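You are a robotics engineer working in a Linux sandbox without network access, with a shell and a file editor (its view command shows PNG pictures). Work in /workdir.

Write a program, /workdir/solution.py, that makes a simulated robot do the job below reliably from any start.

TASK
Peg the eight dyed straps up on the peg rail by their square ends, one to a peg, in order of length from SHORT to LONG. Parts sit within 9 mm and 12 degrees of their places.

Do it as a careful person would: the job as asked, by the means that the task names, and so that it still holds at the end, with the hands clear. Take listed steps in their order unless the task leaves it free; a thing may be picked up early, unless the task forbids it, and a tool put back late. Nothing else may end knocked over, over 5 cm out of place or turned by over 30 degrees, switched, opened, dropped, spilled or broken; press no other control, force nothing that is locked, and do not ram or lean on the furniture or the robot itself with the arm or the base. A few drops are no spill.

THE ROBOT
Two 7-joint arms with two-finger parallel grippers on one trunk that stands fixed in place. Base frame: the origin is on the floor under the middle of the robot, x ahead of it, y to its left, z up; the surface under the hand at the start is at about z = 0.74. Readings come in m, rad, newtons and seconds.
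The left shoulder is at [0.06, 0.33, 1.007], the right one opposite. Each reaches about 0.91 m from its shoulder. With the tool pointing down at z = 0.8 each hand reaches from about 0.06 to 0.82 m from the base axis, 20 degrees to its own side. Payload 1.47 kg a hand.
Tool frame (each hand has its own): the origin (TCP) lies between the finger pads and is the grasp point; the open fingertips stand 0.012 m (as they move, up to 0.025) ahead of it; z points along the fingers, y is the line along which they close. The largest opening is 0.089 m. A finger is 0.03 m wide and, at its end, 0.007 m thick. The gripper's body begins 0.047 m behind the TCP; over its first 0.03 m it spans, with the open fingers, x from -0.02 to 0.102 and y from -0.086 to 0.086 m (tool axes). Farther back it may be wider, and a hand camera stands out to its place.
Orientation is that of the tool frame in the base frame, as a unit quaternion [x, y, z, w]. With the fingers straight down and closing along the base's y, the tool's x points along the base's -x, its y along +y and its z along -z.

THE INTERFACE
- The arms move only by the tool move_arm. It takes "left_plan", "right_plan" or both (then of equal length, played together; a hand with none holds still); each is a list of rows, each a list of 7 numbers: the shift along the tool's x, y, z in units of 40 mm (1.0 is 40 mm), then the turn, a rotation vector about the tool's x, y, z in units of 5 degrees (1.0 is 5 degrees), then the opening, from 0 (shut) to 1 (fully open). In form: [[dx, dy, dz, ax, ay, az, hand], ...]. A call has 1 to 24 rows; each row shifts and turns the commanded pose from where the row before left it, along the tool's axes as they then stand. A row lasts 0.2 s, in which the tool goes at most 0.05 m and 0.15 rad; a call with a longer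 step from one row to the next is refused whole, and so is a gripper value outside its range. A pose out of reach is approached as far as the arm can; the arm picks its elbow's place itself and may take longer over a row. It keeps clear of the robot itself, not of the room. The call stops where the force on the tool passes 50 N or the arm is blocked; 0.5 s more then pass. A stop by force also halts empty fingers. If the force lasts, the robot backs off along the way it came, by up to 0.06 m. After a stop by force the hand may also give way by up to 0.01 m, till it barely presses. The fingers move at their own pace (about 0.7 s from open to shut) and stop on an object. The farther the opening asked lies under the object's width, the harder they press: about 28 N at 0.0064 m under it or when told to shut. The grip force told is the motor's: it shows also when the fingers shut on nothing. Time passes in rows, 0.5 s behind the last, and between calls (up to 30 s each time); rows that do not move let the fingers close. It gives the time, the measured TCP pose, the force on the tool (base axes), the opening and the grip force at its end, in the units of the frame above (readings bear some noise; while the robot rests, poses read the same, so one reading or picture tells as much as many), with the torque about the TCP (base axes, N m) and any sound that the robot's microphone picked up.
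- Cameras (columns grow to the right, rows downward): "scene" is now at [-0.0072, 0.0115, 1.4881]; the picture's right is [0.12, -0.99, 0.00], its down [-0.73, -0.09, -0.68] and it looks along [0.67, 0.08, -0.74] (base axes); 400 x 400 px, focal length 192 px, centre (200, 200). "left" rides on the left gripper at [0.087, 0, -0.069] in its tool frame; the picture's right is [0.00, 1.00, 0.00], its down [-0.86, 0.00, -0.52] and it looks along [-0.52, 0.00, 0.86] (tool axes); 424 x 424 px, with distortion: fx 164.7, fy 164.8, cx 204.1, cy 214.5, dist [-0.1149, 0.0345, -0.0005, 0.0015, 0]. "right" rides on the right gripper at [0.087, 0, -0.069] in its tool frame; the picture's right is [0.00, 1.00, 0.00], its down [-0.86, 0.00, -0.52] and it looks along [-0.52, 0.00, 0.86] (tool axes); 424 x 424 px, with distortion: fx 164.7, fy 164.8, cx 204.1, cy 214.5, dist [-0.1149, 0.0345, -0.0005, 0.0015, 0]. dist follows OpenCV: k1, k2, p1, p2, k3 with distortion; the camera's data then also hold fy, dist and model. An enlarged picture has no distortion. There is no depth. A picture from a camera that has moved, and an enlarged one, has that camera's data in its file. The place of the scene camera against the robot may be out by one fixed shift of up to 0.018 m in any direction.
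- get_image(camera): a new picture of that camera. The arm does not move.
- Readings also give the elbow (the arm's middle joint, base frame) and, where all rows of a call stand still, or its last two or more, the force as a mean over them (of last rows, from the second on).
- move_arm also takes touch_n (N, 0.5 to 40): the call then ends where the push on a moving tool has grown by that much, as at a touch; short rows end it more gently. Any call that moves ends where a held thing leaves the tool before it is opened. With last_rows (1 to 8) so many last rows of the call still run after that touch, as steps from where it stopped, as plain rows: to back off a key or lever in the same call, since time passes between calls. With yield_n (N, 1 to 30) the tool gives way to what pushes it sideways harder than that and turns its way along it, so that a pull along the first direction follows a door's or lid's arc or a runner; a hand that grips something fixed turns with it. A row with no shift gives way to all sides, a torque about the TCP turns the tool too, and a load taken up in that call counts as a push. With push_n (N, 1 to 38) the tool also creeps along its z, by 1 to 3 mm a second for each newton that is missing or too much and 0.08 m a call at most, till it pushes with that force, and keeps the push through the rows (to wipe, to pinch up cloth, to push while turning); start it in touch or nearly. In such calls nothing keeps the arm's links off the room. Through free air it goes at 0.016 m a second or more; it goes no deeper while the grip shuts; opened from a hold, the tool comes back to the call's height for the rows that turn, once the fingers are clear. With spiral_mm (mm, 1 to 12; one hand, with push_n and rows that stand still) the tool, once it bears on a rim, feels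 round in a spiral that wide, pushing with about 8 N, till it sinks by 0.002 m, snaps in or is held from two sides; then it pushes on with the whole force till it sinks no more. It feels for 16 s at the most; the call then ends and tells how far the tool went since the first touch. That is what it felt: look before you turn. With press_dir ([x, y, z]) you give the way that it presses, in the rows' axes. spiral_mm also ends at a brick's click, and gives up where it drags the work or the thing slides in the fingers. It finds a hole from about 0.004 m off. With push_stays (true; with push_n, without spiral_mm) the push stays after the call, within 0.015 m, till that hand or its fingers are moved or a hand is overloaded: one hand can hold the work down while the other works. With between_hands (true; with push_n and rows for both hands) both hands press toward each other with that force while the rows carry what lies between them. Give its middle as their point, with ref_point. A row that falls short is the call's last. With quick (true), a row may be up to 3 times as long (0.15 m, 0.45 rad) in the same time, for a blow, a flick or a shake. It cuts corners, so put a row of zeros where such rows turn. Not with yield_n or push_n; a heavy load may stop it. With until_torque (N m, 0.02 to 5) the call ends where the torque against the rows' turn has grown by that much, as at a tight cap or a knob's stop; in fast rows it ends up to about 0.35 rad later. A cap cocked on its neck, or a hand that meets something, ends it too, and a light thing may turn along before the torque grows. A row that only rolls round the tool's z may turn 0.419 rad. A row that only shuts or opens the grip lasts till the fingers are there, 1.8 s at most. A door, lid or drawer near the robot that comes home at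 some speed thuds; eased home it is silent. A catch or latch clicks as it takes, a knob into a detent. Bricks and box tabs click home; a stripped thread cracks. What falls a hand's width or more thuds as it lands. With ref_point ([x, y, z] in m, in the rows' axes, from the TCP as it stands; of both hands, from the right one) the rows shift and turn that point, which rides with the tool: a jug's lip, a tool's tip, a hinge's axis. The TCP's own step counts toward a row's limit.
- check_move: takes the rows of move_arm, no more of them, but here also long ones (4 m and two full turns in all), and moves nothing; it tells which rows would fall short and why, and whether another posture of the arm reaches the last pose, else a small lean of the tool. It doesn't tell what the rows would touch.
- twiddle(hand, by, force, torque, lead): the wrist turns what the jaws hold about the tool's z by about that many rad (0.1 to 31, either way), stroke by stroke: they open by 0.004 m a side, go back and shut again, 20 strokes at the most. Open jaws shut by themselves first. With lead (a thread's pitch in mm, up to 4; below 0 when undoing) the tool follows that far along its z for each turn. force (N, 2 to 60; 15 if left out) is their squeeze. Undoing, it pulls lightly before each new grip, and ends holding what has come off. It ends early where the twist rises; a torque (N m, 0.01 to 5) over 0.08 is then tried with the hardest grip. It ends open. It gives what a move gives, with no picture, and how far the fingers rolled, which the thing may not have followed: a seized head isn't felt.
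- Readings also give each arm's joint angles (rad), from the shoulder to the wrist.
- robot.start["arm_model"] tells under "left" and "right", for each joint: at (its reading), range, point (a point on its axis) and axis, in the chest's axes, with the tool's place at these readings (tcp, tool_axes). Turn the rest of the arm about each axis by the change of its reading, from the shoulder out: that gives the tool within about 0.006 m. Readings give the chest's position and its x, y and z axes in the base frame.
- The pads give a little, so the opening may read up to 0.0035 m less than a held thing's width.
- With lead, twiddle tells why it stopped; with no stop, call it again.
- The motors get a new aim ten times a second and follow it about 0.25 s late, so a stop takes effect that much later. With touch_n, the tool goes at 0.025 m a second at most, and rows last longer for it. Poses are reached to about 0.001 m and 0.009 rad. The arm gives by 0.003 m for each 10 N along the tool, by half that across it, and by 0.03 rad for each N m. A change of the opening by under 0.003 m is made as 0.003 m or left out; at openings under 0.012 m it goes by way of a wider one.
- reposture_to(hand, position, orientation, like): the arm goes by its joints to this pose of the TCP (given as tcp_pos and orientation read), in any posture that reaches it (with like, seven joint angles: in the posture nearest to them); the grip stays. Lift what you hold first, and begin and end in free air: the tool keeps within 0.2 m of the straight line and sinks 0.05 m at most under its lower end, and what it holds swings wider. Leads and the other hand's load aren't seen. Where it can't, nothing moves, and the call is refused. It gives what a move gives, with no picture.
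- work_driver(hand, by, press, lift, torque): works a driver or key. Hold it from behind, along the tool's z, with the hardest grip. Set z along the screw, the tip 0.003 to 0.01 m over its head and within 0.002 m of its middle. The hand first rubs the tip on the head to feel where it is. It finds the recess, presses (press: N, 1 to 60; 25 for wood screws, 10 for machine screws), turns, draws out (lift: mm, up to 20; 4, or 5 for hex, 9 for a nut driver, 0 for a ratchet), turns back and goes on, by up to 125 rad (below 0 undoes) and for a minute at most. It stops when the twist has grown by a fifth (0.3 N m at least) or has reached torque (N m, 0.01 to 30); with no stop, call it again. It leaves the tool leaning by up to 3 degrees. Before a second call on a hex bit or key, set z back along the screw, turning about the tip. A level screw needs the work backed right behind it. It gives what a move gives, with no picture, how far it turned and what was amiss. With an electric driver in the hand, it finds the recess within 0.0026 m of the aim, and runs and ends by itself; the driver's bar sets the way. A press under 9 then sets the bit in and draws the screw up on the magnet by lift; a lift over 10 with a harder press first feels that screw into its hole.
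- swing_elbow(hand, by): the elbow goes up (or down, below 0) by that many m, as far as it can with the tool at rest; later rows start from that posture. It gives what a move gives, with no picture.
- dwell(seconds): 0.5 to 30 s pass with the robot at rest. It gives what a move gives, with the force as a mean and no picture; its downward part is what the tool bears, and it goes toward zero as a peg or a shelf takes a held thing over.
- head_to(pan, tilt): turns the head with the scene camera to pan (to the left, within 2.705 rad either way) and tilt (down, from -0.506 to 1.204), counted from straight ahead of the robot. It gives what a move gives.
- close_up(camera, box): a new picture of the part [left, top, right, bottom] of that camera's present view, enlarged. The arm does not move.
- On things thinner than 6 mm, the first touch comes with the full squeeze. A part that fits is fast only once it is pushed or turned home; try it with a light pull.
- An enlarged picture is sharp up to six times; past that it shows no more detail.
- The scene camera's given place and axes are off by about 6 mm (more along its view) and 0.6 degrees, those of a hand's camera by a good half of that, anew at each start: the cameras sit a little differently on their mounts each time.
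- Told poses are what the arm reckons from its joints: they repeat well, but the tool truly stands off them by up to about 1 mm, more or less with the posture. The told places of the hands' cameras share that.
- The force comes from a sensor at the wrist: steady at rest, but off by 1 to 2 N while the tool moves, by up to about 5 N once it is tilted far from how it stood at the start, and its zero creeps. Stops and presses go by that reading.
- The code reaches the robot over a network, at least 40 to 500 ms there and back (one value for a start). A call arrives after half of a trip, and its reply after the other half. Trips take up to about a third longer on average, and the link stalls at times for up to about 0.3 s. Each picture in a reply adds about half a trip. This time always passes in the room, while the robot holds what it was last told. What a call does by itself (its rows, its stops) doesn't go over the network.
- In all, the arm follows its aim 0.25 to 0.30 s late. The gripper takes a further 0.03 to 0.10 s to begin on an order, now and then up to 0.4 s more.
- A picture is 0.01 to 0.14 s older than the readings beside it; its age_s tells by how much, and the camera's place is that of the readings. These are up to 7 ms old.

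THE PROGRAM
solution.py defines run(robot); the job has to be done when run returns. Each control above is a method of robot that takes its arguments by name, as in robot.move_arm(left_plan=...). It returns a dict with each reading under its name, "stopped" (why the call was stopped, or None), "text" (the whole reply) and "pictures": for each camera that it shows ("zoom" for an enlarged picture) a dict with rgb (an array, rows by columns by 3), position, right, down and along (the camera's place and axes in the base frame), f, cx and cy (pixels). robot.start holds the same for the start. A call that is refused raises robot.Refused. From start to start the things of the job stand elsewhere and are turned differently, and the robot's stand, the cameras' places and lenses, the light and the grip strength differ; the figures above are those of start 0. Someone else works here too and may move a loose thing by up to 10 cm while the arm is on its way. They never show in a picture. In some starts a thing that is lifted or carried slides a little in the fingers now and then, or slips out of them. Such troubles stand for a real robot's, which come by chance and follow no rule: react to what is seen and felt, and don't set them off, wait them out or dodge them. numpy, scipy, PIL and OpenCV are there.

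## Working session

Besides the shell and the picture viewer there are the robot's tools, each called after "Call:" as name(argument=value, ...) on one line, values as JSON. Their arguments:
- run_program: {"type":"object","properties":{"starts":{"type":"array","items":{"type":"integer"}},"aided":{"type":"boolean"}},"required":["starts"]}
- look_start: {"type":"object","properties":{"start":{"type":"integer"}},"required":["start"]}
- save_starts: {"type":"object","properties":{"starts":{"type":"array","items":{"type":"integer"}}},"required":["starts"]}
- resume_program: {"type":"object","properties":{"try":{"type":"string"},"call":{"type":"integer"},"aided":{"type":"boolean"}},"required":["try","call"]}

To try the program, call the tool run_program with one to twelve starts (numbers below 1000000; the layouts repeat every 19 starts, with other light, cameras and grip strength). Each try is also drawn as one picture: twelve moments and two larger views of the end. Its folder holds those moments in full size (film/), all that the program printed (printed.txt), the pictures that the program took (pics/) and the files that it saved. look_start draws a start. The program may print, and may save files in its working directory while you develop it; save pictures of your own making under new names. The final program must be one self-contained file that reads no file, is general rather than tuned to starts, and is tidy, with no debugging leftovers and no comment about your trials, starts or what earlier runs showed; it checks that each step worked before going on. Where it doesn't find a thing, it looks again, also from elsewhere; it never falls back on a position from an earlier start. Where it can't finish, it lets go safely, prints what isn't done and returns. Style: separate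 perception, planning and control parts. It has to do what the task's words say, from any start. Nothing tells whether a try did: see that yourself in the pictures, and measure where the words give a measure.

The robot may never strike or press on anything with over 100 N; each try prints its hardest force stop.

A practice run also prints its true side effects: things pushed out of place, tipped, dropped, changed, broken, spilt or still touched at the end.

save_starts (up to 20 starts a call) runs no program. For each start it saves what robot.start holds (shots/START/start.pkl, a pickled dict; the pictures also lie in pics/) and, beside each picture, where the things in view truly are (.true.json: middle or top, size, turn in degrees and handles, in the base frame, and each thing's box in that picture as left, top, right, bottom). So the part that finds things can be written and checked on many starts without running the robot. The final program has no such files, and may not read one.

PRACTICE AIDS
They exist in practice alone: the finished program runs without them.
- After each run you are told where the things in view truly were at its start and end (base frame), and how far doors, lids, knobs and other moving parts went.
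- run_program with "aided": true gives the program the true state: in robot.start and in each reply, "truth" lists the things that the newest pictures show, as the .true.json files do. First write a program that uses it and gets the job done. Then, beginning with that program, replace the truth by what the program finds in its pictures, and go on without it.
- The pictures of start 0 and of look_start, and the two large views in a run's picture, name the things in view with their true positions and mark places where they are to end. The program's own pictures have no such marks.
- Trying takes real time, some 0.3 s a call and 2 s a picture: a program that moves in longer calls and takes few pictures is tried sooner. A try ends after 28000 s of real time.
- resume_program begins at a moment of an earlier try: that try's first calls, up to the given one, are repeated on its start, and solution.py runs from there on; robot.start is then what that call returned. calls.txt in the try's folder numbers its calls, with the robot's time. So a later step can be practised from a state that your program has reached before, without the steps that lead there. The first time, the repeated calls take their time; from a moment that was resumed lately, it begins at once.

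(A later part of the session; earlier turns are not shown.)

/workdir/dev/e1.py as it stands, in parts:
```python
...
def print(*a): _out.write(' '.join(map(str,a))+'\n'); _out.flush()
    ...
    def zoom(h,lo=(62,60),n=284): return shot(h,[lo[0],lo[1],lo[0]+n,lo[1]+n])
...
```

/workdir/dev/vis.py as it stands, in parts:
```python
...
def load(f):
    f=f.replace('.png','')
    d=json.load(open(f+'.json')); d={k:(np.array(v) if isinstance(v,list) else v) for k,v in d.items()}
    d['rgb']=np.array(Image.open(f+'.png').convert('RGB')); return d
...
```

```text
truly, at the start (base frame, m): black dyed short strap middle [0.507, -0.03, 0.759], turned -87.0 degrees; brown dyed short strap middle [0.497, 0.178, 0.759], turned -87.0 degrees; black dyed short strap middle [0.511, -0.134, 0.759], turned -87.0 degrees; beige dyed short strap middle [0.502, 0.074, 0.759], turned -87.0 degrees; brown dyed short strap middle [0.495, 0.23, 0.759], turned -87.0 degrees; black dyed short strap middle [0.509, -0.082, 0.759], turned -87.0 degrees; red dyed short strap middle [0.5, 0.126, 0.759], turned -87.0 degrees; black dyed short strap middle [0.504, 0.022, 0.759], turned -87.0 degrees; seventh rail peg jaw middle [0.675, -0.1, 1.022], turned to -0.0 degrees (shut 0.0, open 27.0); eighth rail peg jaw middle [0.675, -0.16, 1.022], turned to -0.0 degrees (shut 0.0, open 27.0); sixth rail peg jaw middle [0.675, -0.04, 1.022], turned to -0.0 degrees (shut 0.0, open 27.0); fifth rail peg jaw middle [0.675, 0.02, 1.022], turned to -0.0 degrees (shut 0.0, open 27.0); second rail peg jaw middle [0.675, 0.2, 1.022], turned to -0.0 degrees (shut 0.0, open 27.0); third rail peg jaw middle [0.675, 0.14, 1.022], turned to -0.0 degrees (shut 0.0, open 27.0); first rail peg jaw middle [0.675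, 0.26, 1.022], turned to -0.0 degrees (shut 0.0, open 27.0); fourth rail peg jaw middle [0.675, 0.08, 1.022], turned to -0.0 degrees (shut 0.0, open 27.0)
truly, at the end (base frame, m): black dyed short strap middle [0.679, 0.259, 0.957], turned -90.0 degrees; brown dyed short strap middle [0.679, 0.199, 0.95], turned -90.0 degrees; black dyed short strap middle [0.679, 0.14, 0.942], turned -90.0 degrees; beige dyed short strap middle [0.679, 0.079, 0.935], turned -90.0 degrees; brown dyed short strap middle [0.679, 0.019, 0.928], turned -90.0 degrees; black dyed short strap middle [0.679, -0.039, 0.916], turned -90.0 degrees; red dyed short strap middle [0.679, -0.1, 0.91], turned -90.0 degrees; black dyed short strap middle [0.679, -0.16, 0.901], turned -90.0 degrees; first rail peg jaw middle [0.675, 0.26, 1.022], turned to 5.3 degrees (shut 0.0, open 27.0); second rail peg jaw middle [0.675, 0.2, 1.022], turned to 5.4 degrees (shut 0.0, open 27.0); eighth rail peg jaw middle [0.675, -0.16, 1.022], turned to 5.1 degrees (shut 0.0, open 27.0); third rail peg jaw middle [0.675, 0.14, 1.022], turned to 5.1 degrees (shut 0.0, open 27.0); seventh rail peg jaw middle [0.675, -0.1, 1.022], turned to 5.1 degrees (shut 0.0, open 27.0); fourth rail peg jaw middle [0.675, 0.08, 1.022], turned to 4.7 degrees (shut 0.0, open 27.0)
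truly, parts that move: seventh rail peg jaw turns from 0 (shut) to 27 (open) degrees: -0 at the start, -0 to 19.1 on the way, 5.1 at the end; eighth rail peg jaw turns from 0 (shut) to 27 (open) degrees: -0 at the start, -0 to 19.8 on the way, 5.1 at the end; sixth rail peg jaw turns from 0 (shut) to 27 (open) degrees: -0 at the start, -0 to 17 on the way, 4.9 at the end; fifth rail peg jaw turns from 0 (shut) to 27 (open) degrees: -0 at the start, -0 to 18.6 on the way, 5.1 at the end; second rail peg jaw turns from 0 (shut) to 27 (open) degrees: -0 at the start, -0 to 21.9 on the way, 5.4 at the end; third rail peg jaw turns from 0 (shut) to 27 (open) degrees: -0 at the start, -0 to 20 on the way, 5.1 at the end; first rail peg jaw turns from 0 (shut) to 27 (open) degrees: -0 at the start, -0 to 20.8 on the way, 5.3 at the end; fourth rail peg jaw turns from 0 (shut) to 27 (open) degrees: -0 at the start, -0 to 17 on the way, 4.7 at the end
All straps hang in their pegs, from SHORT to LONG.

start 776129: the program ran to its end; ended at 518 s after 341 calls; force stops 0; side effects: none; picture: runs/045_start776129/film.png
truly, at the start (base frame, m): black dyed short strap middle [0.597, -0.08, 0.759], turned -74.0 degrees; brown dyed short strap middle [0.54, 0.12, 0.759], turned -74.0 degrees; black dyed short strap middle [0.626, -0.18, 0.759], turned -74.0 degrees; beige dyed short strap middle [0.568, 0.02, 0.759], turned -74.0 degrees; brown dyed short strap middle [0.526, 0.17, 0.759], turned -74.0 degrees; black dyed short strap middle [0.611, -0.13, 0.759], turned -74.0 degrees; red dyed short strap middle [0.554, 0.07, 0.759], turned -74.0 degrees; black dyed short strap middle [0.583, -0.03, 0.759], turned -74.0 degrees; first rail peg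 jaw middle [0.675, 0.21, 1.022], turned to -0.0 degrees (shut 0.0, open 27.0); second rail peg jaw middle [0.675, 0.15, 1.022], turned to -0.0 degrees (shut 0.0, open 27.0); third rail peg jaw middle [0.675, 0.09, 1.022], turned to -0.0 degrees (shut 0.0, open 27.0); fourth rail peg jaw middle [0.675, 0.03, 1.022], turned to -0.0 degrees (shut 0.0, open 27.0); seventh rail peg jaw middle [0.675, -0.15, 1.022], turned to -0.0 degrees (shut 0.0, open 27.0); eighth rail peg jaw middle [0.675, -0.21, 1.022], turned to -0.0 degrees (shut 0.0, open 27.0); sixth rail peg jaw middle [0.675, -0.09, 1.022], turned to -0.0 degrees (shut 0.0, open 27.0); fifth rail peg jaw middle [0.675, -0.03, 1.022], turned to -0.0 degrees (shut 0.0, open 27.0)
truly, at the end (base frame, m): black dyed short strap middle [0.679, 0.209, 0.956], turned -90.0 degrees; brown dyed short strap middle [0.679, 0.15, 0.95], turned -90.0 degrees; black dyed short strap middle [0.679, 0.089, 0.942], turned -90.0 degrees; beige dyed short strap middle [0.679, 0.029, 0.934], turned -90.0 degrees; brown dyed short strap middle [0.679, -0.03, 0.927], turned -90.0 degrees; black dyed short strap middle [0.679, -0.091, 0.919], turned -90.0 degrees; red dyed short strap middle [0.679, -0.15, 0.911], turned -90.0 degrees; black dyed short strap middle [0.679, -0.21, 0.904], turned -90.0 degrees; eighth rail peg jaw middle [0.675, -0.21, 1.022], turned to 4.8 degrees (shut 0.0, open 27.0); first rail peg jaw middle [0.675, 0.21, 1.022], turned to 4.8 degrees (shut 0.0, open 27.0); seventh rail peg jaw middle [0.675, -0.15, 1.022], turned to 5.1 degrees (shut 0.0, open 27.0); second rail peg jaw middle [0.675, 0.15, 1.022], turned to 4.8 degrees (shut 0.0, open 27.0); sixth rail peg jaw middle [0.675, -0.09, 1.022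], turned to 5.0 degrees (shut 0.0, open 27.0); third rail peg jaw middle [0.675, 0.09, 1.022], turned to 4.9 degrees (shut 0.0, open 27.0)
truly, parts that move: first rail peg jaw turns from 0 (shut) to 27 (open) degrees: -0 at the start, -0 to 18.3 on the way, 4.8 at the end; second rail peg jaw turns from 0 (shut) to 27 (open) degrees: -0 at the start, -0 to 18.1 on the way, 4.8 at the end; third rail peg jaw turns from 0 (shut) to 27 (open) degrees: -0 at the start, -0 to 18.3 on the way, 4.9 at the end; fourth rail peg jaw turns from 0 (shut) to 27 (open) degrees: -0 at the start, -0 to 19.9 on the way, 5.1 at the end; seventh rail peg jaw turns from 0 (shut) to 27 (open) degrees: -0 at the start, -0 to 20.6 on the way, 5.1 at the end; eighth rail peg jaw turns from 0 (shut) to 27 (open) degrees: -0 at the start, -0 to 18.2 on the way, 4.8 at the end; sixth rail peg jaw turns from 0 (shut) to 27 (open) degrees: -0 at the start, -0 to 19 on the way, 5 at the end; fifth rail peg jaw turns from 0 (shut) to 27 (open) degrees: -0 at the start, -0 to 19.6 on the way, 5.2 at the end
All straps hang in their pegs, from SHORT to LONG.

start 884156: the program ran to its end; ended at 457 s after 340 calls; force stops 0; side effects: none; picture: runs/045_start884156/film.png
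truly, at the start (base frame, m): black dyed short strap middle [0.462, -0.016, 0.759], turned -98.0 degrees; brown dyed short strap middle [0.492, 0.19, 0.759], turned -98.0 degrees; black dyed short strap middle [0.447, -0.119, 0.759], turned -98.0 degrees; beige dyed short strap middle [0.477, 0.087, 0.759], turned -98.0 degrees; brown dyed short strap middle [0.5, 0.242, 0.759], turned -98.0 degrees; black dyed short strap middle [0.455, -0.067, 0.759], turned -98.0 degrees; red dyed short strap middle [0.485, 0.139, 0.759], turned -98.0 degrees; black dyed short strap middle [0.47, 0.036, 0.759], turned -98.0 degrees; seventh rail peg jaw middle [0.575, -0.1, 1.022], turned to -0.0 degrees (shut 0.0, open 27.0); eighth rail peg jaw middle [0.575, -0.16, 1.022], turned to -0.0 degrees (shut 0.0, open 27.0); sixth rail peg jaw middle [0.575, -0.04, 1.022], turned to -0.0 degrees (shut 0.0, open 27.0); fifth rail peg jaw middle [0.575, 0.02, 1.022], turned to -0.0 degrees (shut 0.0, open 27.0); second rail peg jaw middle [0.575, 0.2, 1.022], turned to -0.0 degrees (shut 0.0, open 27.0); first rail peg jaw middle [0.575, 0.26, 1.022], turned to -0.0 degrees (shut 0.0, open 27.0); third rail peg jaw middle [0.575, 0.14, 1.022], turned to -0.0 degrees (shut 0.0, open 27.0); fourth rail peg jaw middle [0.575, 0.08, 1.022], turned to -0.0 degrees (shut 0.0, open 27.0)
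truly, at the end (base frame, m): black dyed short strap middle [0.579, 0.26, 0.957], turned -90.0 degrees; brown dyed short strap middle [0.579, 0.2, 0.949], turned -90.0 degrees; black dyed short strap middle [0.579, 0.14, 0.941], turned -90.0 degrees; beige dyed short strap middle [0.579, 0.08, 0.934], turned -90.0 degrees; brown dyed short strap middle [0.579, 0.02, 0.927], turned -90.0 degrees; black dyed short strap middle [0.579, -0.038, 0.918], turned -90.0 degrees; red dyed short strap middle [0.579, -0.1, 0.913], turned -90.0 degrees; black dyed short strap middle [0.579, -0.16, 0.904], turned -90.0 degrees; first rail peg jaw middle [0.575, 0.26, 1.022], turned to 5.1 degrees (shut 0.0, open 27.0); second rail peg jaw middle [0.575, 0.2, 1.022], turned to 5.0 degrees (shut 0.0, open 27.0); eighth rail peg jaw middle [0.575, -0.16, 1.022], turned to 4.9 degrees (shut 0.0, open 27.0); third rail peg jaw middle [0.575, 0.14, 1.022], turned to 4.8 degrees (shut 0.0, open 27.0); seventh rail peg jaw middle [0.575, -0.1, 1.022], turned to 5.2 degrees (shut 0.0, open 27.0); fourth rail peg jaw middle [0.575, 0.08, 1.022], turned to 5.0 degrees (shut 0.0, open 27.0); sixth rail peg jaw middle [0.575, -0.04, 1.022], turned to 4.8 degrees (shut 0.0, open 27.0); fifth rail peg jaw middle [0.575, 0.02, 1.022], turned to 5.2 degrees (shut 0.0, open 27.0)
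truly, parts that move: seventh rail peg jaw turns from 0 (shut) to 27 (open) degrees: -0 at the start, -0 to 18.1 on the way, 5.2 at the end; eighth rail peg jaw turns from 0 (shut) to 27 (open) degrees: -0 at the start, -0 to 18.5 on the way, 4.9 at the end; sixth rail peg jaw turns from 0 (shut) to 27 (open) degrees: -0 at the start, -0 to 18 on the way, 4.8 at the end; fifth rail peg jaw turns from 0 (shut) to 27 (open) degrees: -0 at the start, -0 to 21.3 on the way, 5.2 at the end; second rail peg jaw turns from 0 (shut) to 27 (open) degrees: -0 at the start, -0 to 20.2 on the way, 5 at the end; first rail peg jaw turns from 0 (shut) to 27 (open) degrees: -0 at the start, -0 to 19.9 on the way, 5.1 at the end; third rail peg jaw turns from 0 (shut) to 27 (open) degrees: -0 at the start, -0 to 17.7 on the way, 4.8 at the end; fourth rail peg jaw turns from 0 (shut) to 27 (open) degrees: -0 at the start, -0 to 18.7 on the way, 5 at the end
All straps hang in their pegs, from SHORT to LONG.

start 445438: the program ran to its end; ended at 501 s after 346 calls; force stops 0; side effects: none; picture: runs/045_start445438/film.png
truly, at the start (base frame, m): black dyed short strap middle [0.556, -0.02, 0.759], turned -103.0 degrees; brown dyed short strap middle [0.601, 0.183, 0.759], turned -103.0 degrees; black dyed short strap middle [0.533, -0.121, 0.759], turned -103.0 degrees; beige dyed short strap middle [0.579, 0.082, 0.759], turned -103.0 degrees; brown dyed short strap middle [0.613, 0.234, 0.759], turned -103.0 degrees; black dyed short strap middle [0.545, -0.07, 0.759], turned -103.0 degrees; red dyed short strap middle [0.59, 0.133, 0.759], turned -103.0 degrees; black dyed short strap middle [0.567, 0.031, 0.759], turned -103.0 degrees;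 seventh rail peg jaw middle [0.725, -0.1, 1.022], turned to -0.0 degrees (shut 0.0, open 27.0); sixth rail peg jaw middle [0.725, -0.04, 1.022], turned to -0.0 degrees (shut 0.0, open 27.0); eighth rail peg jaw middle [0.725, -0.16, 1.022], turned to -0.0 degrees (shut 0.0, open 27.0); second rail peg jaw middle [0.725, 0.2, 1.022], turned to -0.0 degrees (shut 0.0, open 27.0); fifth rail peg jaw middle [0.725, 0.02, 1.022], turned to -0.0 degrees (shut 0.0, open 27.0); first rail peg jaw middle [0.725, 0.26, 1.022], turned to -0.0 degrees (shut 0.0, open 27.0); third rail peg jaw middle [0.725, 0.14, 1.022], turned to -0.0 degrees (shut 0.0, open 27.0); fourth rail peg jaw middle [0.725, 0.08, 1.022], turned to -0.0 degrees (shut 0.0, open 27.0)
truly, at the end (base frame, m): black dyed short strap middle [0.729, 0.26, 0.958], turned -90.0 degrees; brown dyed short strap middle [0.729, 0.2, 0.95], turned -90.0 degrees; black dyed short strap middle [0.729, 0.14, 0.941], turned -90.0 degrees; beige dyed short strap middle [0.729, 0.08, 0.934], turned -90.0 degrees; brown dyed short strap middle [0.729, 0.021, 0.927], turned -90.0 degrees; black dyed short strap middle [0.729, -0.04, 0.918], turned -90.0 degrees; red dyed short strap middle [0.729, -0.1, 0.912], turned -90.0 degrees; black dyed short strap middle [0.729, -0.161, 0.903], turned -90.0 degrees; first rail peg jaw middle [0.725, 0.26, 1.022], turned to 5.2 degrees (shut 0.0, open 27.0); second rail peg jaw middle [0.725, 0.2, 1.022], turned to 5.1 degrees (shut 0.0, open 27.0); eighth rail peg jaw middle [0.725, -0.16, 1.022], turned to 5.5 degrees (shut 0.0, open 27.0)
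truly, parts that move: seventh rail peg jaw turns from 0 (shut) to 27 (open) degrees: -0 at the start, -0 to 18.2 on the way, 4.8 at the end; sixth rail peg jaw turns from 0 (shut) to 27 (open) degrees: -0 at the start, -0 to 19.2 on the way, 5.2 at the end; eighth rail peg jaw turns from 0 (shut) to 27 (open) degrees: -0 at the start, -0 to 21.6 on the way, 5.5 at the end; second rail peg jaw turns from 0 (shut) to 27 (open) degrees: -0 at the start, -0 to 19.1 on the way, 5.1 at the end; fifth rail peg jaw turns from 0 (shut) to 27 (open) degrees: -0 at the start, -0 to 16.8 on the way, 4.8 at the end; first rail peg jaw turns from 0 (shut) to 27 (open) degrees: -0 at the start, -0 to 16.3 on the way, 5.2 at the end; third rail peg jaw turns from 0 (shut) to 27 (open) degrees: -0 at the start, -0 to 19.4 on the way, 5.2 at the end; fourth rail peg jaw turns from 0 (shut) to 27 (open) degrees: -0 at the start, -0 to 18.6 on the way, 4.9 at the end
All straps hang in their pegs, from SHORT to LONG.

start 915336: the program ran to its end; ended at 516 s after 352 calls; force stops 0; side effects: none; picture: runs/045_start915336/film.png
truly, at the start (base frame, m): black dyed short strap middle [0.586, -0.022, 0.759], turned -97.0 degrees; brown dyed short strap middle [0.611, 0.184, 0.759], turned -97.0 degrees; black dyed short strap middle [0.574, -0.126, 0.759], turned -97.0 degrees; beige dyed short strap middle [0.598, 0.081, 0.759], turned -97.0 degrees; brown dyed short strap middle [0.617, 0.236, 0.759], turned -97.0 degrees; black dyed short strap middle [0.58, -0.074, 0.759], turned -97.0 degrees; red dyed short strap middle [0.604, 0.133, 0.759], turned -97.0 degrees; black dyed short strap middle [0.592, 0.029, 0.759], turned -97.0 degrees;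 eighth rail peg jaw middle [0.775, -0.16, 1.022], turned to -0.0 degrees (shut 0.0, open 27.0); seventh rail peg jaw middle [0.775, -0.1, 1.022], turned to -0.0 degrees (shut 0.0, open 27.0)
truly, at the end (base frame, m): black dyed short strap middle [0.779, 0.26, 0.957], turned -90.0 degrees; brown dyed short strap middle [0.779, 0.2, 0.949], turned -90.0 degrees; black dyed short strap middle [0.779, 0.139, 0.94], turned -90.0 degrees; beige dyed short strap middle [0.779, 0.079, 0.933], turned -90.0 degrees; brown dyed short strap middle [0.779, 0.02, 0.926], turned -90.0 degrees; black dyed short strap middle [0.779, -0.04, 0.918], turned -90.0 degrees; red dyed short strap middle [0.779, -0.1, 0.912], turned -90.0 degrees; black dyed short strap middle [0.779, -0.159, 0.904], turned -90.0 degrees
truly, parts that move: eighth rail peg jaw turns from 0 (shut) to 27 (open) degrees: -0 at the start, -0 to 20.8 on the way, 5.3 at the end; seventh rail peg jaw turns from 0 (shut) to 27 (open) degrees: -0 at the start, -0 to 18 on the way, 4.7 at the end; first rail peg jaw turns from 0 (shut) to 27 (open) degrees: -0 at the start, -0 to 17.2 on the way, 5.2 at the end; second rail peg jaw turns from 0 (shut) to 27 (open) degrees: -0 at the start, -0 to 17.3 on the way, 4.9 at the end; third rail peg jaw turns from 0 (shut) to 27 (open) degrees: -0 at the start, -0 to 18.5 on the way, 4.8 at the end; fourth rail peg jaw turns from 0 (shut) to 27 (open) degrees: -0 at the start, -0 to 18.6 on the way, 5 at the end; fifth rail peg jaw turns from 0 (shut) to 27 (open) degrees: -0 at the start, -0 to 17.8 on the way, 4.8 at the end; sixth rail peg jaw turns from 0 (shut) to 27 (open) degrees: -0 at the start, -0 to 18.5 on the way, 4.8 at the end
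All straps hang in their pegs, from SHORT to LONG.

start 339645: the program ran to its end; ended at 1067 s after 666 calls; force stops 0; side effects: none; picture: runs/045_start339645/film.png
truly, at the start (base frame, m): black dyed short strap middle [0.53, -0.182, 0.759], turned -79.0 degrees; brown dyed short strap middle [0.491, 0.023, 0.759], turned -79.0 degrees; black dyed short strap middle [0.55, -0.284, 0.759], turned -79.0 degrees; beige dyed short strap middle [0.511, -0.08, 0.759], turned -79.0 degrees; brown dyed short strap middle [0.481, 0.074, 0.759], turned -79.0 degrees; black dyed short strap middle [0.54, -0.233, 0.759], turned -79.0 degrees; red dyed short strap middle [0.501, -0.029, 0.759], turned -79.0 degrees; black dyed short strap middle [0.52, -0.131, 0.759], turned -79.0 degrees; first rail peg jaw middle [0.675, 0.11, 1.022], turned to -0.0 degrees (shut 0.0, open 27.0); second rail peg jaw middle [0.675, 0.05, 1.022], turned to -0.0 degrees (shut 0.0, open 27.0); third rail peg jaw middle [0.675, -0.01, 1.022], turned to -0.0 degrees (shut 0.0, open 27.0); fourth rail peg jaw middle [0.675, -0.07, 1.022], turned to -0.0 degrees (shut 0.0, open 27.0); sixth rail peg jaw middle [0.675, -0.19, 1.022], turned to -0.0 degrees (shut 0.0, open 27.0); seventh rail peg jaw middle [0.675, -0.25, 1.022], turned to -0.0 degrees (shut 0.0, open 27.0); fifth rail peg jaw middle [0.675, -0.13, 1.022], turned to -0.0 degrees (shut 0.0, open 27.0); eighth rail peg jaw middle [0.675, -0.31, 1.022], turned to -0.0 degrees (shut 0.0, open 27.0)
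truly, at the end (base frame, m): black dyed short strap middle [0.679, 0.109, 0.956], turned -90.0 degrees; brown dyed short strap middle [0.679, 0.05, 0.948], turned -90.0 degrees; black dyed short strap middle [0.679, -0.01, 0.941], turned -90.0 degrees; beige dyed short strap middle [0.679, -0.07, 0.932], turned -90.0 degrees; brown dyed short strap middle [0.679, -0.129, 0.926], turned -90.0 degrees; black dyed short strap middle [0.709, -0.09, 0.749], turned 70.0 degrees; red dyed short strap middle [0.679, -0.25, 0.911], turned -90.0 degrees; black dyed short strap middle [0.679, -0.31, 0.903], turned -90.0 degrees; eighth rail peg jaw middle [0.674, -0.31, 1.022], turned to 5.3 degrees (shut 0.0, open 27.0); seventh rail peg jaw middle [0.675, -0.25, 1.022], turned to 5.0 degrees (shut 0.0, open 27.0); sixth rail peg jaw middle [0.675, -0.19, 1.022], turned to -0.0 degrees (shut 0.0, open 27.0); fifth rail peg jaw middle [0.675, -0.13, 1.022], turned to 5.0 degrees (shut 0.0, open 27.0); first rail peg jaw middle [0.675, 0.11, 1.022], turned to 5.5 degrees (shut 0.0, open 27.0); fourth rail peg jaw middle [0.675, -0.07, 1.022], turned to 4.8 degrees (shut 0.0, open 27.0)
truly, parts that move: first rail peg jaw turns from 0 (shut) to 27 (open) degrees: -0 at the start, -0 to 22.6 on the way, 5.5 at the end; second rail peg jaw turns from 0 (shut) to 27 (open) degrees: -0 at the start, -0 to 17.9 on the way, 4.8 at the end; third rail peg jaw turns from 0 (shut) to 27 (open) degrees: -0 at the start, -0 to 17.7 on the way, 4.8 at the end; fourth rail peg jaw turns from 0 (shut) to 27 (open) degrees: -0 at the start, -0 to 17.7 on the way, 4.8 at the end; sixth rail peg jaw turns from 0 (shut) to 27 (open) degrees: -0 at the start, -0 to 19.1 on the way, -0 at the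 end; seventh rail peg jaw turns from 0 (shut) to 27 (open) degrees: -0 at the start, -0 to 19.4 on the way, 5 at the end; fifth rail peg jaw turns from 0 (shut) to 27 (open) degrees: -0 at the start, -0 to 18.9 on the way, 5 at the end; eighth rail peg jaw turns from 0 (shut) to 27 (open) degrees: -0 at the start, -0 to 19.8 on the way, 5.3 at the end
Peg 6: the strap slipped from the fingers; looking again.
Peg 6: the strap lies out of reach; looking again.
Peg 6: the strap lies out of reach; looking again.
Peg 6: the strap lies out of reach; looking again.
Peg 8: the strap does not sit well in the peg; looking again.
Peg 8: no room to carry the strap; looking again.
Peg 8: the strap does not sit well in the peg; looking again.
Peg 8: the strap does not sit well in the peg; looking again.
Peg 6: the strap lies out of reach; looking again.
Peg 6: the strap lies out of reach; looking again.
Peg 6: the strap lies out of reach; looking again.
Peg 6: the strap lies out of reach; looking again.
Peg 8: no room to carry the strap; looking again.
Peg 6: the strap lies out of reach; looking again.
Peg 6: the strap lies out of reach; looking again.
Peg 6: the strap lies out of reach; looking again.
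Peg 6: the strap lies out of reach; looking again.
Peg 6: the strap lies out of reach; looking again.
Peg 6: the strap lies out of reach; looking again.
Peg 6: the strap lies out of reach; looking again.
Peg 6: the strap lies out of reach; looking again.
Not done: no strap hangs in pegs [6], counted from the left.

start 906109: the program ran to its end; ended at 426 s after 347 calls; force stops 0; side effects: none; picture: runs/045_start906109/film.png
truly, at the start (base frame, m): black dyed short strap middle [0.358, -0.125, 0.759], turned -95.0 degrees; brown dyed short strap middle [0.378, 0.083, 0.759], turned -95.0 degrees; black dyed short strap middle [0.348, -0.228, 0.759], turned -95.0 degrees; beige dyed short strap middle [0.368, -0.021, 0.759], turned -95.0 degrees; brown dyed short strap middle [0.382, 0.134, 0.759], turned -95.0 degrees; black dyed short strap middle [0.353, -0.176, 0.759], turned -95.0 degrees; red dyed short strap middle [0.373, 0.031, 0.759], turned -95.0 degrees; black dyed short strap middle [0.363, -0.073, 0.759], turned -95.0 degrees; second rail peg jaw middle [0.575, 0.1, 1.022], turned to -0.0 degrees (shut 0.0, open 27.0); third rail peg jaw middle [0.575, 0.04, 1.022], turned to -0.0 degrees (shut 0.0, open 27.0); first rail peg jaw middle [0.575, 0.16, 1.022], turned to -0.0 degrees (shut 0.0, open 27.0); seventh rail peg jaw middle [0.575, -0.2, 1.022], turned to -0.0 degrees (shut 0.0, open 27.0); eighth rail peg jaw middle [0.575, -0.26, 1.022], turned to -0.0 degrees (shut 0.0, open 27.0); fourth rail peg jaw middle [0.575, -0.02, 1.022], turned to -0.0 degrees (shut 0.0, open 27.0); sixth rail peg jaw middle [0.575, -0.14, 1.022], turned to -0.0 degrees (shut 0.0, open 27.0); fifth rail peg jaw middle [0.575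, -0.08, 1.022], turned to -0.0 degrees (shut 0.0, open 27.0)
truly, at the end (base frame, m): black dyed short strap middle [0.579, 0.16, 0.958], turned -90.0 degrees; brown dyed short strap middle [0.579, 0.1, 0.95], turned -90.0 degrees; black dyed short strap middle [0.579, 0.04, 0.942], turned -90.0 degrees; beige dyed short strap middle [0.579, -0.02, 0.935], turned -90.0 degrees; brown dyed short strap middle [0.579, -0.08, 0.927], turned -90.0 degrees; black dyed short strap middle [0.579, -0.14, 0.919], turned -90.0 degrees; red dyed short strap middle [0.579, -0.2, 0.911], turned -90.0 degrees; black dyed short strap middle [0.579, -0.26, 0.904], turned -90.0 degrees; eighth rail peg jaw middle [0.574, -0.26, 1.022], turned to 5.1 degrees (shut 0.0, open 27.0); seventh rail peg jaw middle [0.575, -0.2, 1.022], turned to 4.8 degrees (shut 0.0, open 27.0); first rail peg jaw middle [0.575, 0.16, 1.022], turned to 4.8 degrees (shut 0.0, open 27.0); sixth rail peg jaw middle [0.575, -0.14, 1.022], turned to 5.2 degrees (shut 0.0, open 27.0); second rail peg jaw middle [0.575, 0.1, 1.022], turned to 5.0 degrees (shut 0.0, open 27.0); fifth rail peg jaw middle [0.575, -0.08, 1.022], turned to 4.7 degrees (shut 0.0, open 27.0); third rail peg jaw middle [0.575, 0.04, 1.022], turned to 5.1 degrees (shut 0.0, open 27.0); fourth rail peg jaw middle [0.575, -0.02, 1.022], turned to 5.3 degrees (shut 0.0, open 27.0)
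truly, parts that move: second rail peg jaw turns from 0 (shut) to 27 (open) degrees: -0 at the start, -0 to 19.4 on the way, 5 at the end; third rail peg jaw turns from 0 (shut) to 27 (open) degrees: -0 at the start, -0 to 19.3 on the way, 5.1 at the end; first rail peg jaw turns from 0 (shut) to 27 (open) degrees: -0 at the start, -0 to 18.4 on the way, 4.8 at the end; seventh rail peg jaw turns from 0 (shut) to 27 (open) degrees: -0 at the start, -0 to 19.2 on the way, 4.8 at the end; eighth rail peg jaw turns from 0 (shut) to 27 (open) degrees: -0 at the start, -0 to 20.4 on the way, 5.1 at the end; fourth rail peg jaw turns from 0 (shut) to 27 (open) degrees: -0 at the start, -0 to 19.8 on the way, 5.3 at the end; sixth rail peg jaw turns from 0 (shut) to 27 (open) degrees: -0 at the start, -0 to 21.3 on the way, 5.2 at the end; fifth rail peg jaw turns from 0 (shut) to 27 (open) degrees: -0 at the start, -0 to 16.6 on the way, 4.7 at the end
All straps hang in their pegs, from SHORT to LONG.

start 244564: the program ran to its end; ended at 498 s after 353 calls; force stops 0; side effects: none; picture: runs/045_start244564/film.png
truly, at the start (base frame, m): black dyed short strap middle [0.559, -0.026, 0.759], turned -99.0 degrees; brown dyed short strap middle [0.593, 0.179, 0.759], turned -99.0 degrees; black dyed short strap middle [0.542, -0.129, 0.759], turned -99.0 degrees; beige dyed short strap middle [0.576, 0.077, 0.759], turned -99.0 degrees; brown dyed short strap middle [0.602, 0.231, 0.759], turned -99.0 degrees; black dyed short strap middle [0.551, -0.077, 0.759], turned -99.0 degrees; red dyed short strap middle [0.585, 0.128, 0.759], turned -99.0 degrees; black dyed short strap middle [0.568, 0.025, 0.759], turned -99.0 degrees
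truly, at the end (base frame, m): black dyed short strap middle [0.779, 0.261, 0.958], turned -90.0 degrees; brown dyed short strap middle [0.779, 0.201, 0.949], turned -90.0 degrees; black dyed short strap middle [0.779, 0.14, 0.941], turned -90.0 degrees; beige dyed short strap middle [0.779, 0.079, 0.934], turned -90.0 degrees; brown dyed short strap middle [0.779, 0.02, 0.928], turned -90.0 degrees; black dyed short strap middle [0.779, -0.04, 0.919], turned -90.0 degrees; red dyed short strap middle [0.779, -0.099, 0.912], turned -90.0 degrees; black dyed short strap middle [0.779, -0.159, 0.905], turned -90.0 degrees
truly, parts that move: first rail peg jaw turns from 0 (shut) to 27 (open) degrees: -0 at the start, -0 to 17.4 on the way, 5.5 at the end; second rail peg jaw turns from 0 (shut) to 27 (open) degrees: -0 at the start, -0 to 20.2 on the way, 5.3 at the end; third rail peg jaw turns from 0 (shut) to 27 (open) degrees: -0 at the start, -0 to 19.1 on the way, 5 at the end; fourth rail peg jaw turns from 0 (shut) to 27 (open) degrees: -0 at the start, -0 to 21.6 on the way, 5.4 at the end; fifth rail peg jaw turns from 0 (shut) to 27 (open) degrees: -0 at the start, -0 to 18.2 on the way, 5 at the end; sixth rail peg jaw turns from 0 (shut) to 27 (open) degrees: -0 at the start, -0 to 19.3 on the way, 5 at the end; seventh rail peg jaw turns from 0 (shut) to 27 (open) degrees: -0 at the start, -0 to 19.6 on the way, 5.2 at the end; eighth rail peg jaw turns from 0 (shut) to 27 (open) degrees: -0 at the start, -0 to 17.7 on the way, 4.8 at the end
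All straps hang in their pegs, from SHORT to LONG.

start 494280: the program ran to its end; ended at 545 s after 348 calls; force stops 0; side effects: none; picture: runs/045_start494280/film.png
truly, at the start (base frame, m): black dyed short strap middle [0.609, -0.082, 0.759], turned -96.0 degrees; brown dyed short strap middle [0.631, 0.124, 0.759], turned -96.0 degrees; black dyed short strap middle [0.597, -0.186, 0.759], turned -96.0 degrees; beige dyed short strap middle [0.62, 0.021, 0.759], turned -96.0 degrees; brown dyed short strap middle [0.637, 0.176, 0.759], turned -96.0 degrees; black dyed short strap middle [0.603, -0.134, 0.759], turned -96.0 degrees; red dyed short strap middle [0.626, 0.073, 0.759], turned -96.0 degrees; black dyed short strap middle [0.614, -0.031, 0.759], turned -96.0 degrees; seventh rail peg jaw middle [0.775, -0.15, 1.022], turned to -0.0 degrees (shut 0.0, open 27.0); sixth rail peg jaw middle [0.775, -0.09, 1.022], turned to -0.0 degrees (shut 0.0, open 27.0); eighth rail peg jaw middle [0.775, -0.21, 1.022], turned to -0.0 degrees (shut 0.0, open 27.0); fifth rail peg jaw middle [0.775, -0.03, 1.022], turned to -0.0 degrees (shut 0.0, open 27.0)
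truly, at the end (base frame, m): black dyed short strap middle [0.779, 0.211, 0.957], turned -90.0 degrees; brown dyed short strap middle [0.779, 0.15, 0.949], turned -90.0 degrees; black dyed short strap middle [0.779, 0.091, 0.941], turned -90.0 degrees; beige dyed short strap middle [0.779, 0.031, 0.933], turned -90.0 degrees; brown dyed short strap middle [0.779, -0.03, 0.925], turned -90.0 degrees; black dyed short strap middle [0.779, -0.088, 0.916], turned -90.0 degrees; red dyed short strap middle [0.779, -0.148, 0.91], turned -90.0 degrees; black dyed short strap middle [0.779, -0.209, 0.904], turned -90.0 degrees
truly, parts that move: seventh rail peg jaw turns from 0 (shut) to 27 (open) degrees: -0 at the start, -0 to 20.7 on the way, 5.3 at the end; sixth rail peg jaw turns from 0 (shut) to 27 (open) degrees: -0 at the start, -0 to 21.7 on the way, 5.3 at the end; eighth rail peg jaw turns from 0 (shut) to 27 (open) degrees: -0 at the start, -0 to 18.8 on the way, 5.1 at the end; fifth rail peg jaw turns from 0 (shut) to 27 (open) degrees: -0 at the start, -0 to 18 on the way, 4.9 at the end; first rail peg jaw turns from 0 (shut) to 27 (open) degrees: -0 at the start, -0 to 19.6 on the way, 5.2 at the end; second rail peg jaw turns from 0 (shut) to 27 (open) degrees: -0 at the start, -0 to 19.5 on the way, 5 at the end; third rail peg jaw turns from 0 (shut) to 27 (open) degrees: -0 at the start, -0 to 22.3 on the way, 5.3 at the end; fourth rail peg jaw turns from 0 (shut) to 27 (open) degrees: -0 at the start, -0 to 19.3 on the way, 5.1 at the end
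All straps hang in their pegs, from SHORT to LONG.
```

```bash
cd /workdir && python3 - <<'E'
import glob,json
out=[]
for f in sorted(glob.glob('runs/045_start339645/pics/*zoom.json')):
    j=json.load(open(f)); out.append(f.split('/')[-1][:3]+('S' if j['position'][2]>1.4 else ''))
print(' '.join(out))
E
echo $((339645%19)); awk '{printf "%s:%s ", $1, substr($4,1,2)}' runs/045_start339645/calls.txt | cut -d' ' -f225-470
```

```text
009S 010S 013 014 021 022 025S 026S 034 046 052 068 071 079 091 098 114 117 127 138 145 160 164 175 186 193 207 210 218 229 234 249 252 259 270 275 299S 300S 301S 302S 304S 305S 306S 307S 308S 309S 311S 312S 317 328 333 347 350 360 372 379 393 400 419S 420S 421S 426 438 450S 451S 452S 458 461 475 482 496 504 521S 522S 523S 529 532 547 554 567 576 593S 594S 595S 596S 598S 599S 600S 601S 602S 603S 604S 605S 606S 608S 609S 616 628 643S 644S 645S 652 663 670 684 687 698S 699S 700S 701S 703S 704S 705S 706S 707S 708S 709S 710S 711S 712S 713S 714S 716S 717S 718S 719S 720S 721S 722S 723S
1
225:cl 226:mo 227:mo 228:mo 229:mo 230:mo 231:mo 232:re 233:re 234:re 235:cl 236:mo 237:re 238:re 239:mo 240:cl 241:mo 242:mo 243:mo 244:mo 245:mo 246:mo 247:mo 248:mo 249:mo 250:dw 251:mo 252:mo 253:mo 254:mo 255:re 256:re 257:dw 258:re 259:re 260:re 261:re 262:cl 263:cl 264:cl 265:cl 266:cl 267:cl 268:cl 269:cl 270:cl 271:cl 272:cl 273:cl 274:mo 275:re 276:re 277:re 278:cl 279:mo 280:mo 281:mo 282:mo 283:mo 284:mo 285:re 286:re 287:re 288:cl 289:mo 290:re 291:re 292:mo 293:cl 294:mo 295:mo 296:mo 297:mo 298:mo 299:mo 300:mo 301:mo 302:mo 303:dw 304:mo 305:mo 306:cl 307:mo 308:mo 309:cl 310:re 311:re 312:re 313:re 314:mo 315:re 316:re 317:re 318:re 319:cl 320:mo 321:mo 322:mo 323:mo 324:mo 325:mo 326:re 327:re 328:re 329:re 330:cl 331:mo 332:re 333:re 334:re 335:re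 336:mo 337:cl 338:mo 339:mo 340:mo 341:mo 342:mo 343:mo 344:mo 345:mo 346:mo 347:dw 348:mo 349:mo 350:cl 351:mo 352:mo 353:re 354:re 355:re 356:dw 357:cl 358:re 359:re 360:re 361:re 362:mo 363:mo 364:mo 365:mo 366:mo 367:mo 368:mo 369:re 370:re 371:re 372:re 373:re 374:re 375:cl 376:cl 377:cl 378:mo 379:re 380:re 381:cl 382:mo 383:mo 384:mo 385:mo 386:mo 387:mo 388:mo 389:mo 390:mo 391:mo 392:dw 393:cl 394:re 395:mo 396:mo 397:mo 398:mo 399:mo 400:mo 401:mo 402:re 403:re 404:cl 405:cl 406:cl 407:mo 408:re 409:re 410:re 411:re 412:cl 413:mo 414:mo 415:cl 416:mo 417:mo 418:mo 419:mo 420:mo 421:mo 422:mo 423:mo 424:re 425:re 426:re 427:re 428:cl 429:mo 430:re 431:re 432:re 433:re 434:mo 435:cl 436:mo 437:mo 438:mo 439:mo 440:mo 441:mo 442:mo 443:mo 444:mo 445:dw 446:mo 447:mo 448:cl 449:mo 450:mo 451:re 452:re 453:re 454:re 455:dw 456:cl 457:re 458:re 459:re 460:re 461:mo 462:mo 463:mo 464:mo 465:mo 466:mo 467:mo 468:re 469:re 470:re
```

```bash
cd /workdir && python3 - <<'E'
from PIL import Image, ImageDraw
ids=[299,721,722,360,372,379,393,400,426,438,475,496]
W=Image.new('RGB',(4*400,3*400))
for k,i in enumerate(ids):
    im=Image.open(f'runs/045_start339645/pics/{i}_zoom.png').convert('RGB').resize((400,400))
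    ImageDraw.Draw(im).text((4,4),str(i),fill=(255,255,0))
    W.paste(im,((k%4)*400,(k//4)*400))
W.save('/tmp/m.png')
E
mkdir -p dev/keep && cp -r runs/045_start339645/pics dev/keep/339645
```

```text
(no output)
```

View /tmp/m.png

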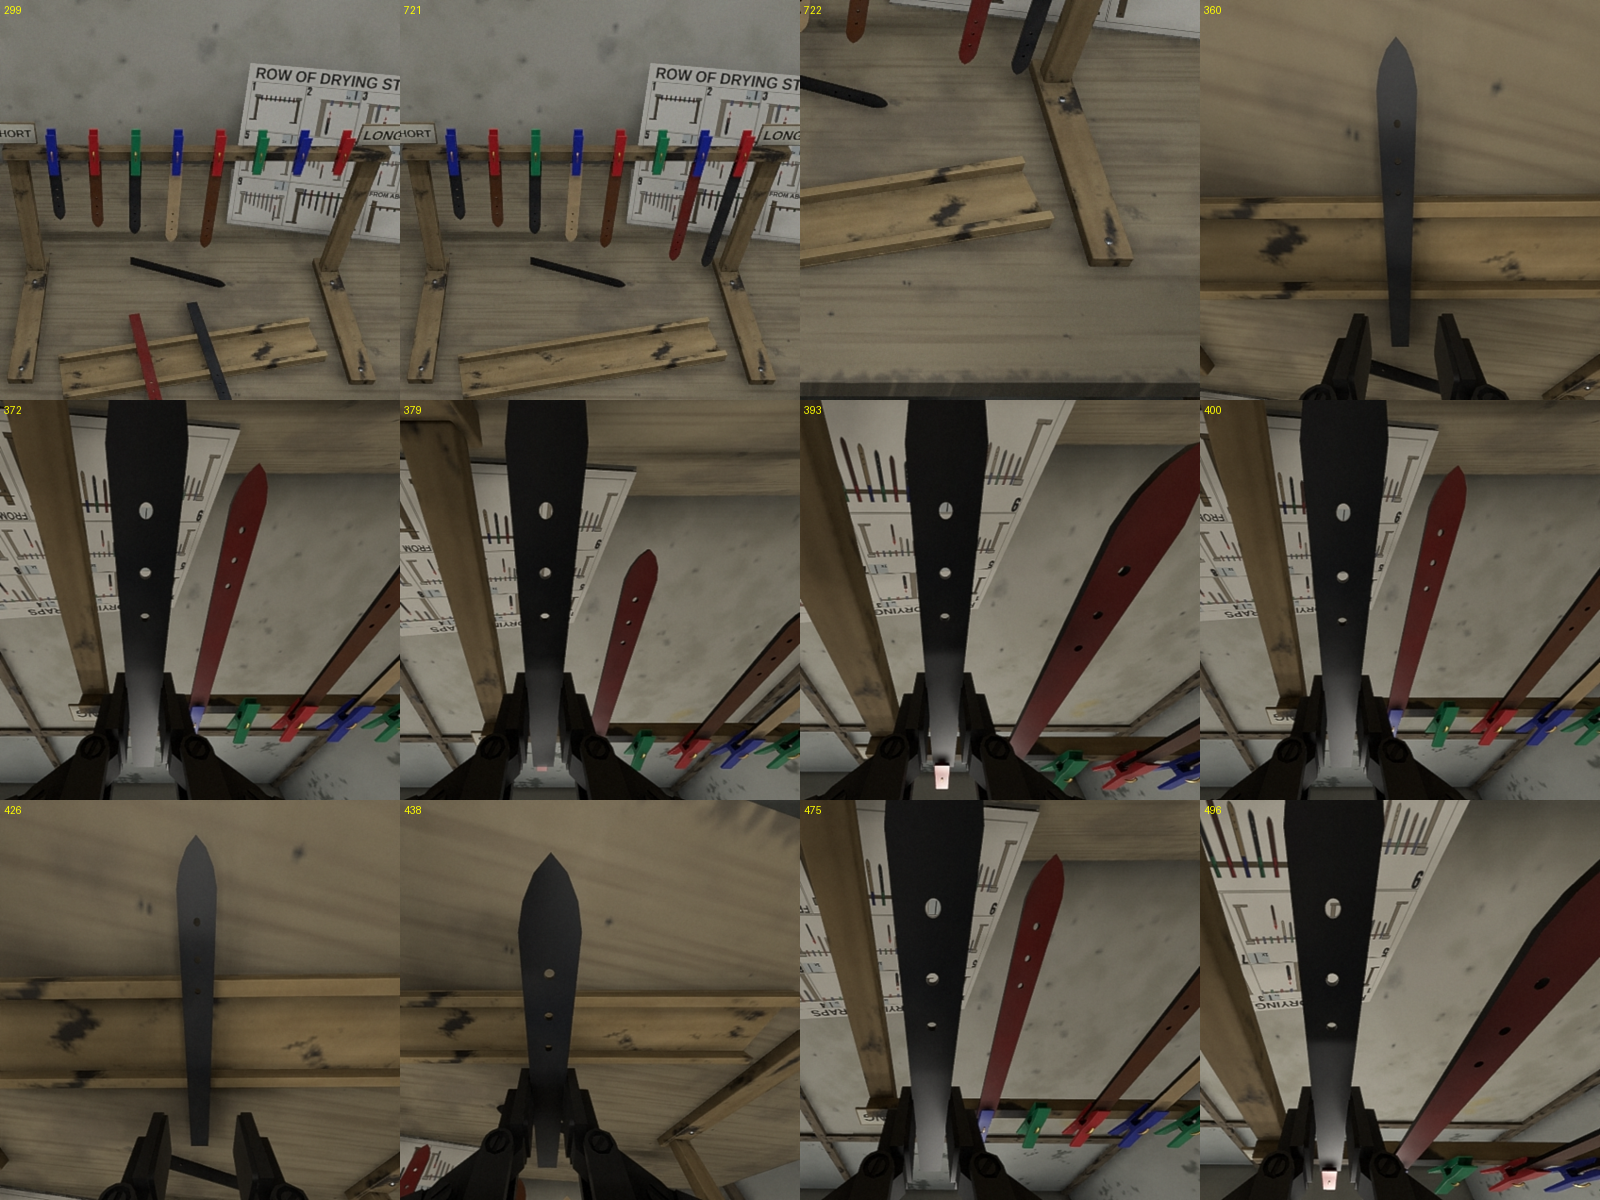

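```bash
cd /workdir/dev && grep -l plan_drag *.py; ls ../shots | head -50 | tr '\n' ' '; f=$(grep -l plan_drag *.py | xargs ls -t | head -1); echo $f; cat $f; cat base.py | head -40
```

```text
0 1 10 11 12 13 14 15 16 17 18 2 3 4 5 6 7 8 9 keep
import numpy as np, cv2, pickle
from scipy.spatial.transform import Rotation as Rot

def frame(z, y):
    z=np.array(z,float); z/=np.linalg.norm(z)
    y=np.array(y,float); y-=z*(y@z); y/=np.linalg.norm(y)
    return np.column_stack([np.cross(y,z),y,z])
DOWN=frame([0,0,-1],[0,1,0])
def pitched(deg, yaw=0):
    a=np.radians(deg)
    return Rot.from_euler('z',yaw,degrees=True).as_matrix()@frame([np.sin(a),0,-np.cos(a)],[0,1,0])

class Ctl:
    def __init__(s, robot):
        s.r=robot; s.last=robot.start
        s.cmd={h:s.pose(h) for h in ('left','right')}
        s.open={h:min(1,robot.start[h+'_grip_width']/0.089)*(robot.start[h+'_finger_force']<10) for h in ('left','right')}
    def pose(s,h):
        return np.array(s.last[h+'_tcp_pos']), Rot.from_quat(s.last[h+'_orientation']).as_matrix()
    def rows(s,h,p,R,g=None,v=0.04,w=0.12,n=None,start=None):
        p0,R0=start or s.cmd[h]
        rv=Rot.from_matrix(R0.T@R).as_rotvec()
        if n is None: n=max(1,int(np.ceil(max(np.linalg.norm(p-p0)/v,np.linalg.norm(rv)/w))))
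        out=[]
        for i in range(n):
            Ri=R0@Rot.from_rotvec(rv*i/n).as_matrix()
            out.append([*(Ri.T@(p-p0)/n/0.04),*(np.degrees(rv/n)/5),s.open[h] if g is None else g])
        return [[float(x) for x in r] for r in out]
    def go(s,h,p,R=None,g=None,v=0.04,w=0.12,**k):
        p=np.array(p,float)
        if R is None: R=s.cmd[h][1]
        if g is not None: s.open[h]=g/0.089
        rows=s.rows(h,p,R,None,v,w)
        for i in range(0,len(rows),24):
            s.last=s.r.move_arm(**{h+'_plan':rows[i:i+24]},**k)
            if s.last['stopped']: break
        s.cmd[h]=s.pose(h) if s.last['stopped'] else (p,R)
        s.rep(h,p,R)
        return s.last
    def rep(s,h,p=None,R=None):cat: keep: Is a directory
```

```bash
cd /workdir/dev && ls ../shots/1 ../shots/1/pics; python3 - <<'E'
import json,glob
t=json.load(open(glob.glob('/workdir/shots/1/pics/*scene*true.json')[0]))
t=t if isinstance(t,list) else list(t.values())[0]
print(t[0]); print([x.get('name') for x in t])
E
cat truth.py | head -40
```

```text
../shots/1:
pics
start.pkl

../shots/1/pics:
000_left.json
000_left.png
000_left.true.json
000_right.json
000_right.png
000_right.true.json
000_scene.json
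000_scene.png
000_scene.true.json
import json,glob,pickle,sys
def truth(s):
    T={}
    for f in glob.glob(f'/workdir/shots/{s}/pics/*.true.json'):
        for t in json.load(open(f))['things']:
            T[(t['name'],tuple(t.get('centre',t.get('top',[]))))]=t
    return list(T.values())
if __name__=='__main__':
  for s in range(19):
    T=truth(s)
    d=pickle.load(open(f'/workdir/shots/{s}/start.pkl','rb'))
    print('==',s,d['left_tcp_pos'],d['right_tcp_pos'],d['chest position'],d['head pan, tilt'])
    for t in sorted([t for t in T if 'strap' in t['name']],key=lambda t:-t['centre'][1]): print('  ',t['name'][:8],t['centre'],t['size'],t['yaw'],t['foot_top_z'])
    P=sorted([t for t in T if 'peg' in t['name']],key=lambda t:-t['centre'][1])
    for t in (P[0],P[-1]): print('  ',len(P),t['name'],t['centre'],t['pivot'],t['axis'],t['shut_open'])
    for t in T:
        if 'peg' not in t['name'] and 'strap' not in t['name']: print('  OTHER',t)Traceback (most recent call last):
  File "<stdin>", line 4, in <module>
TypeError: 'float' object is not subscriptable
```

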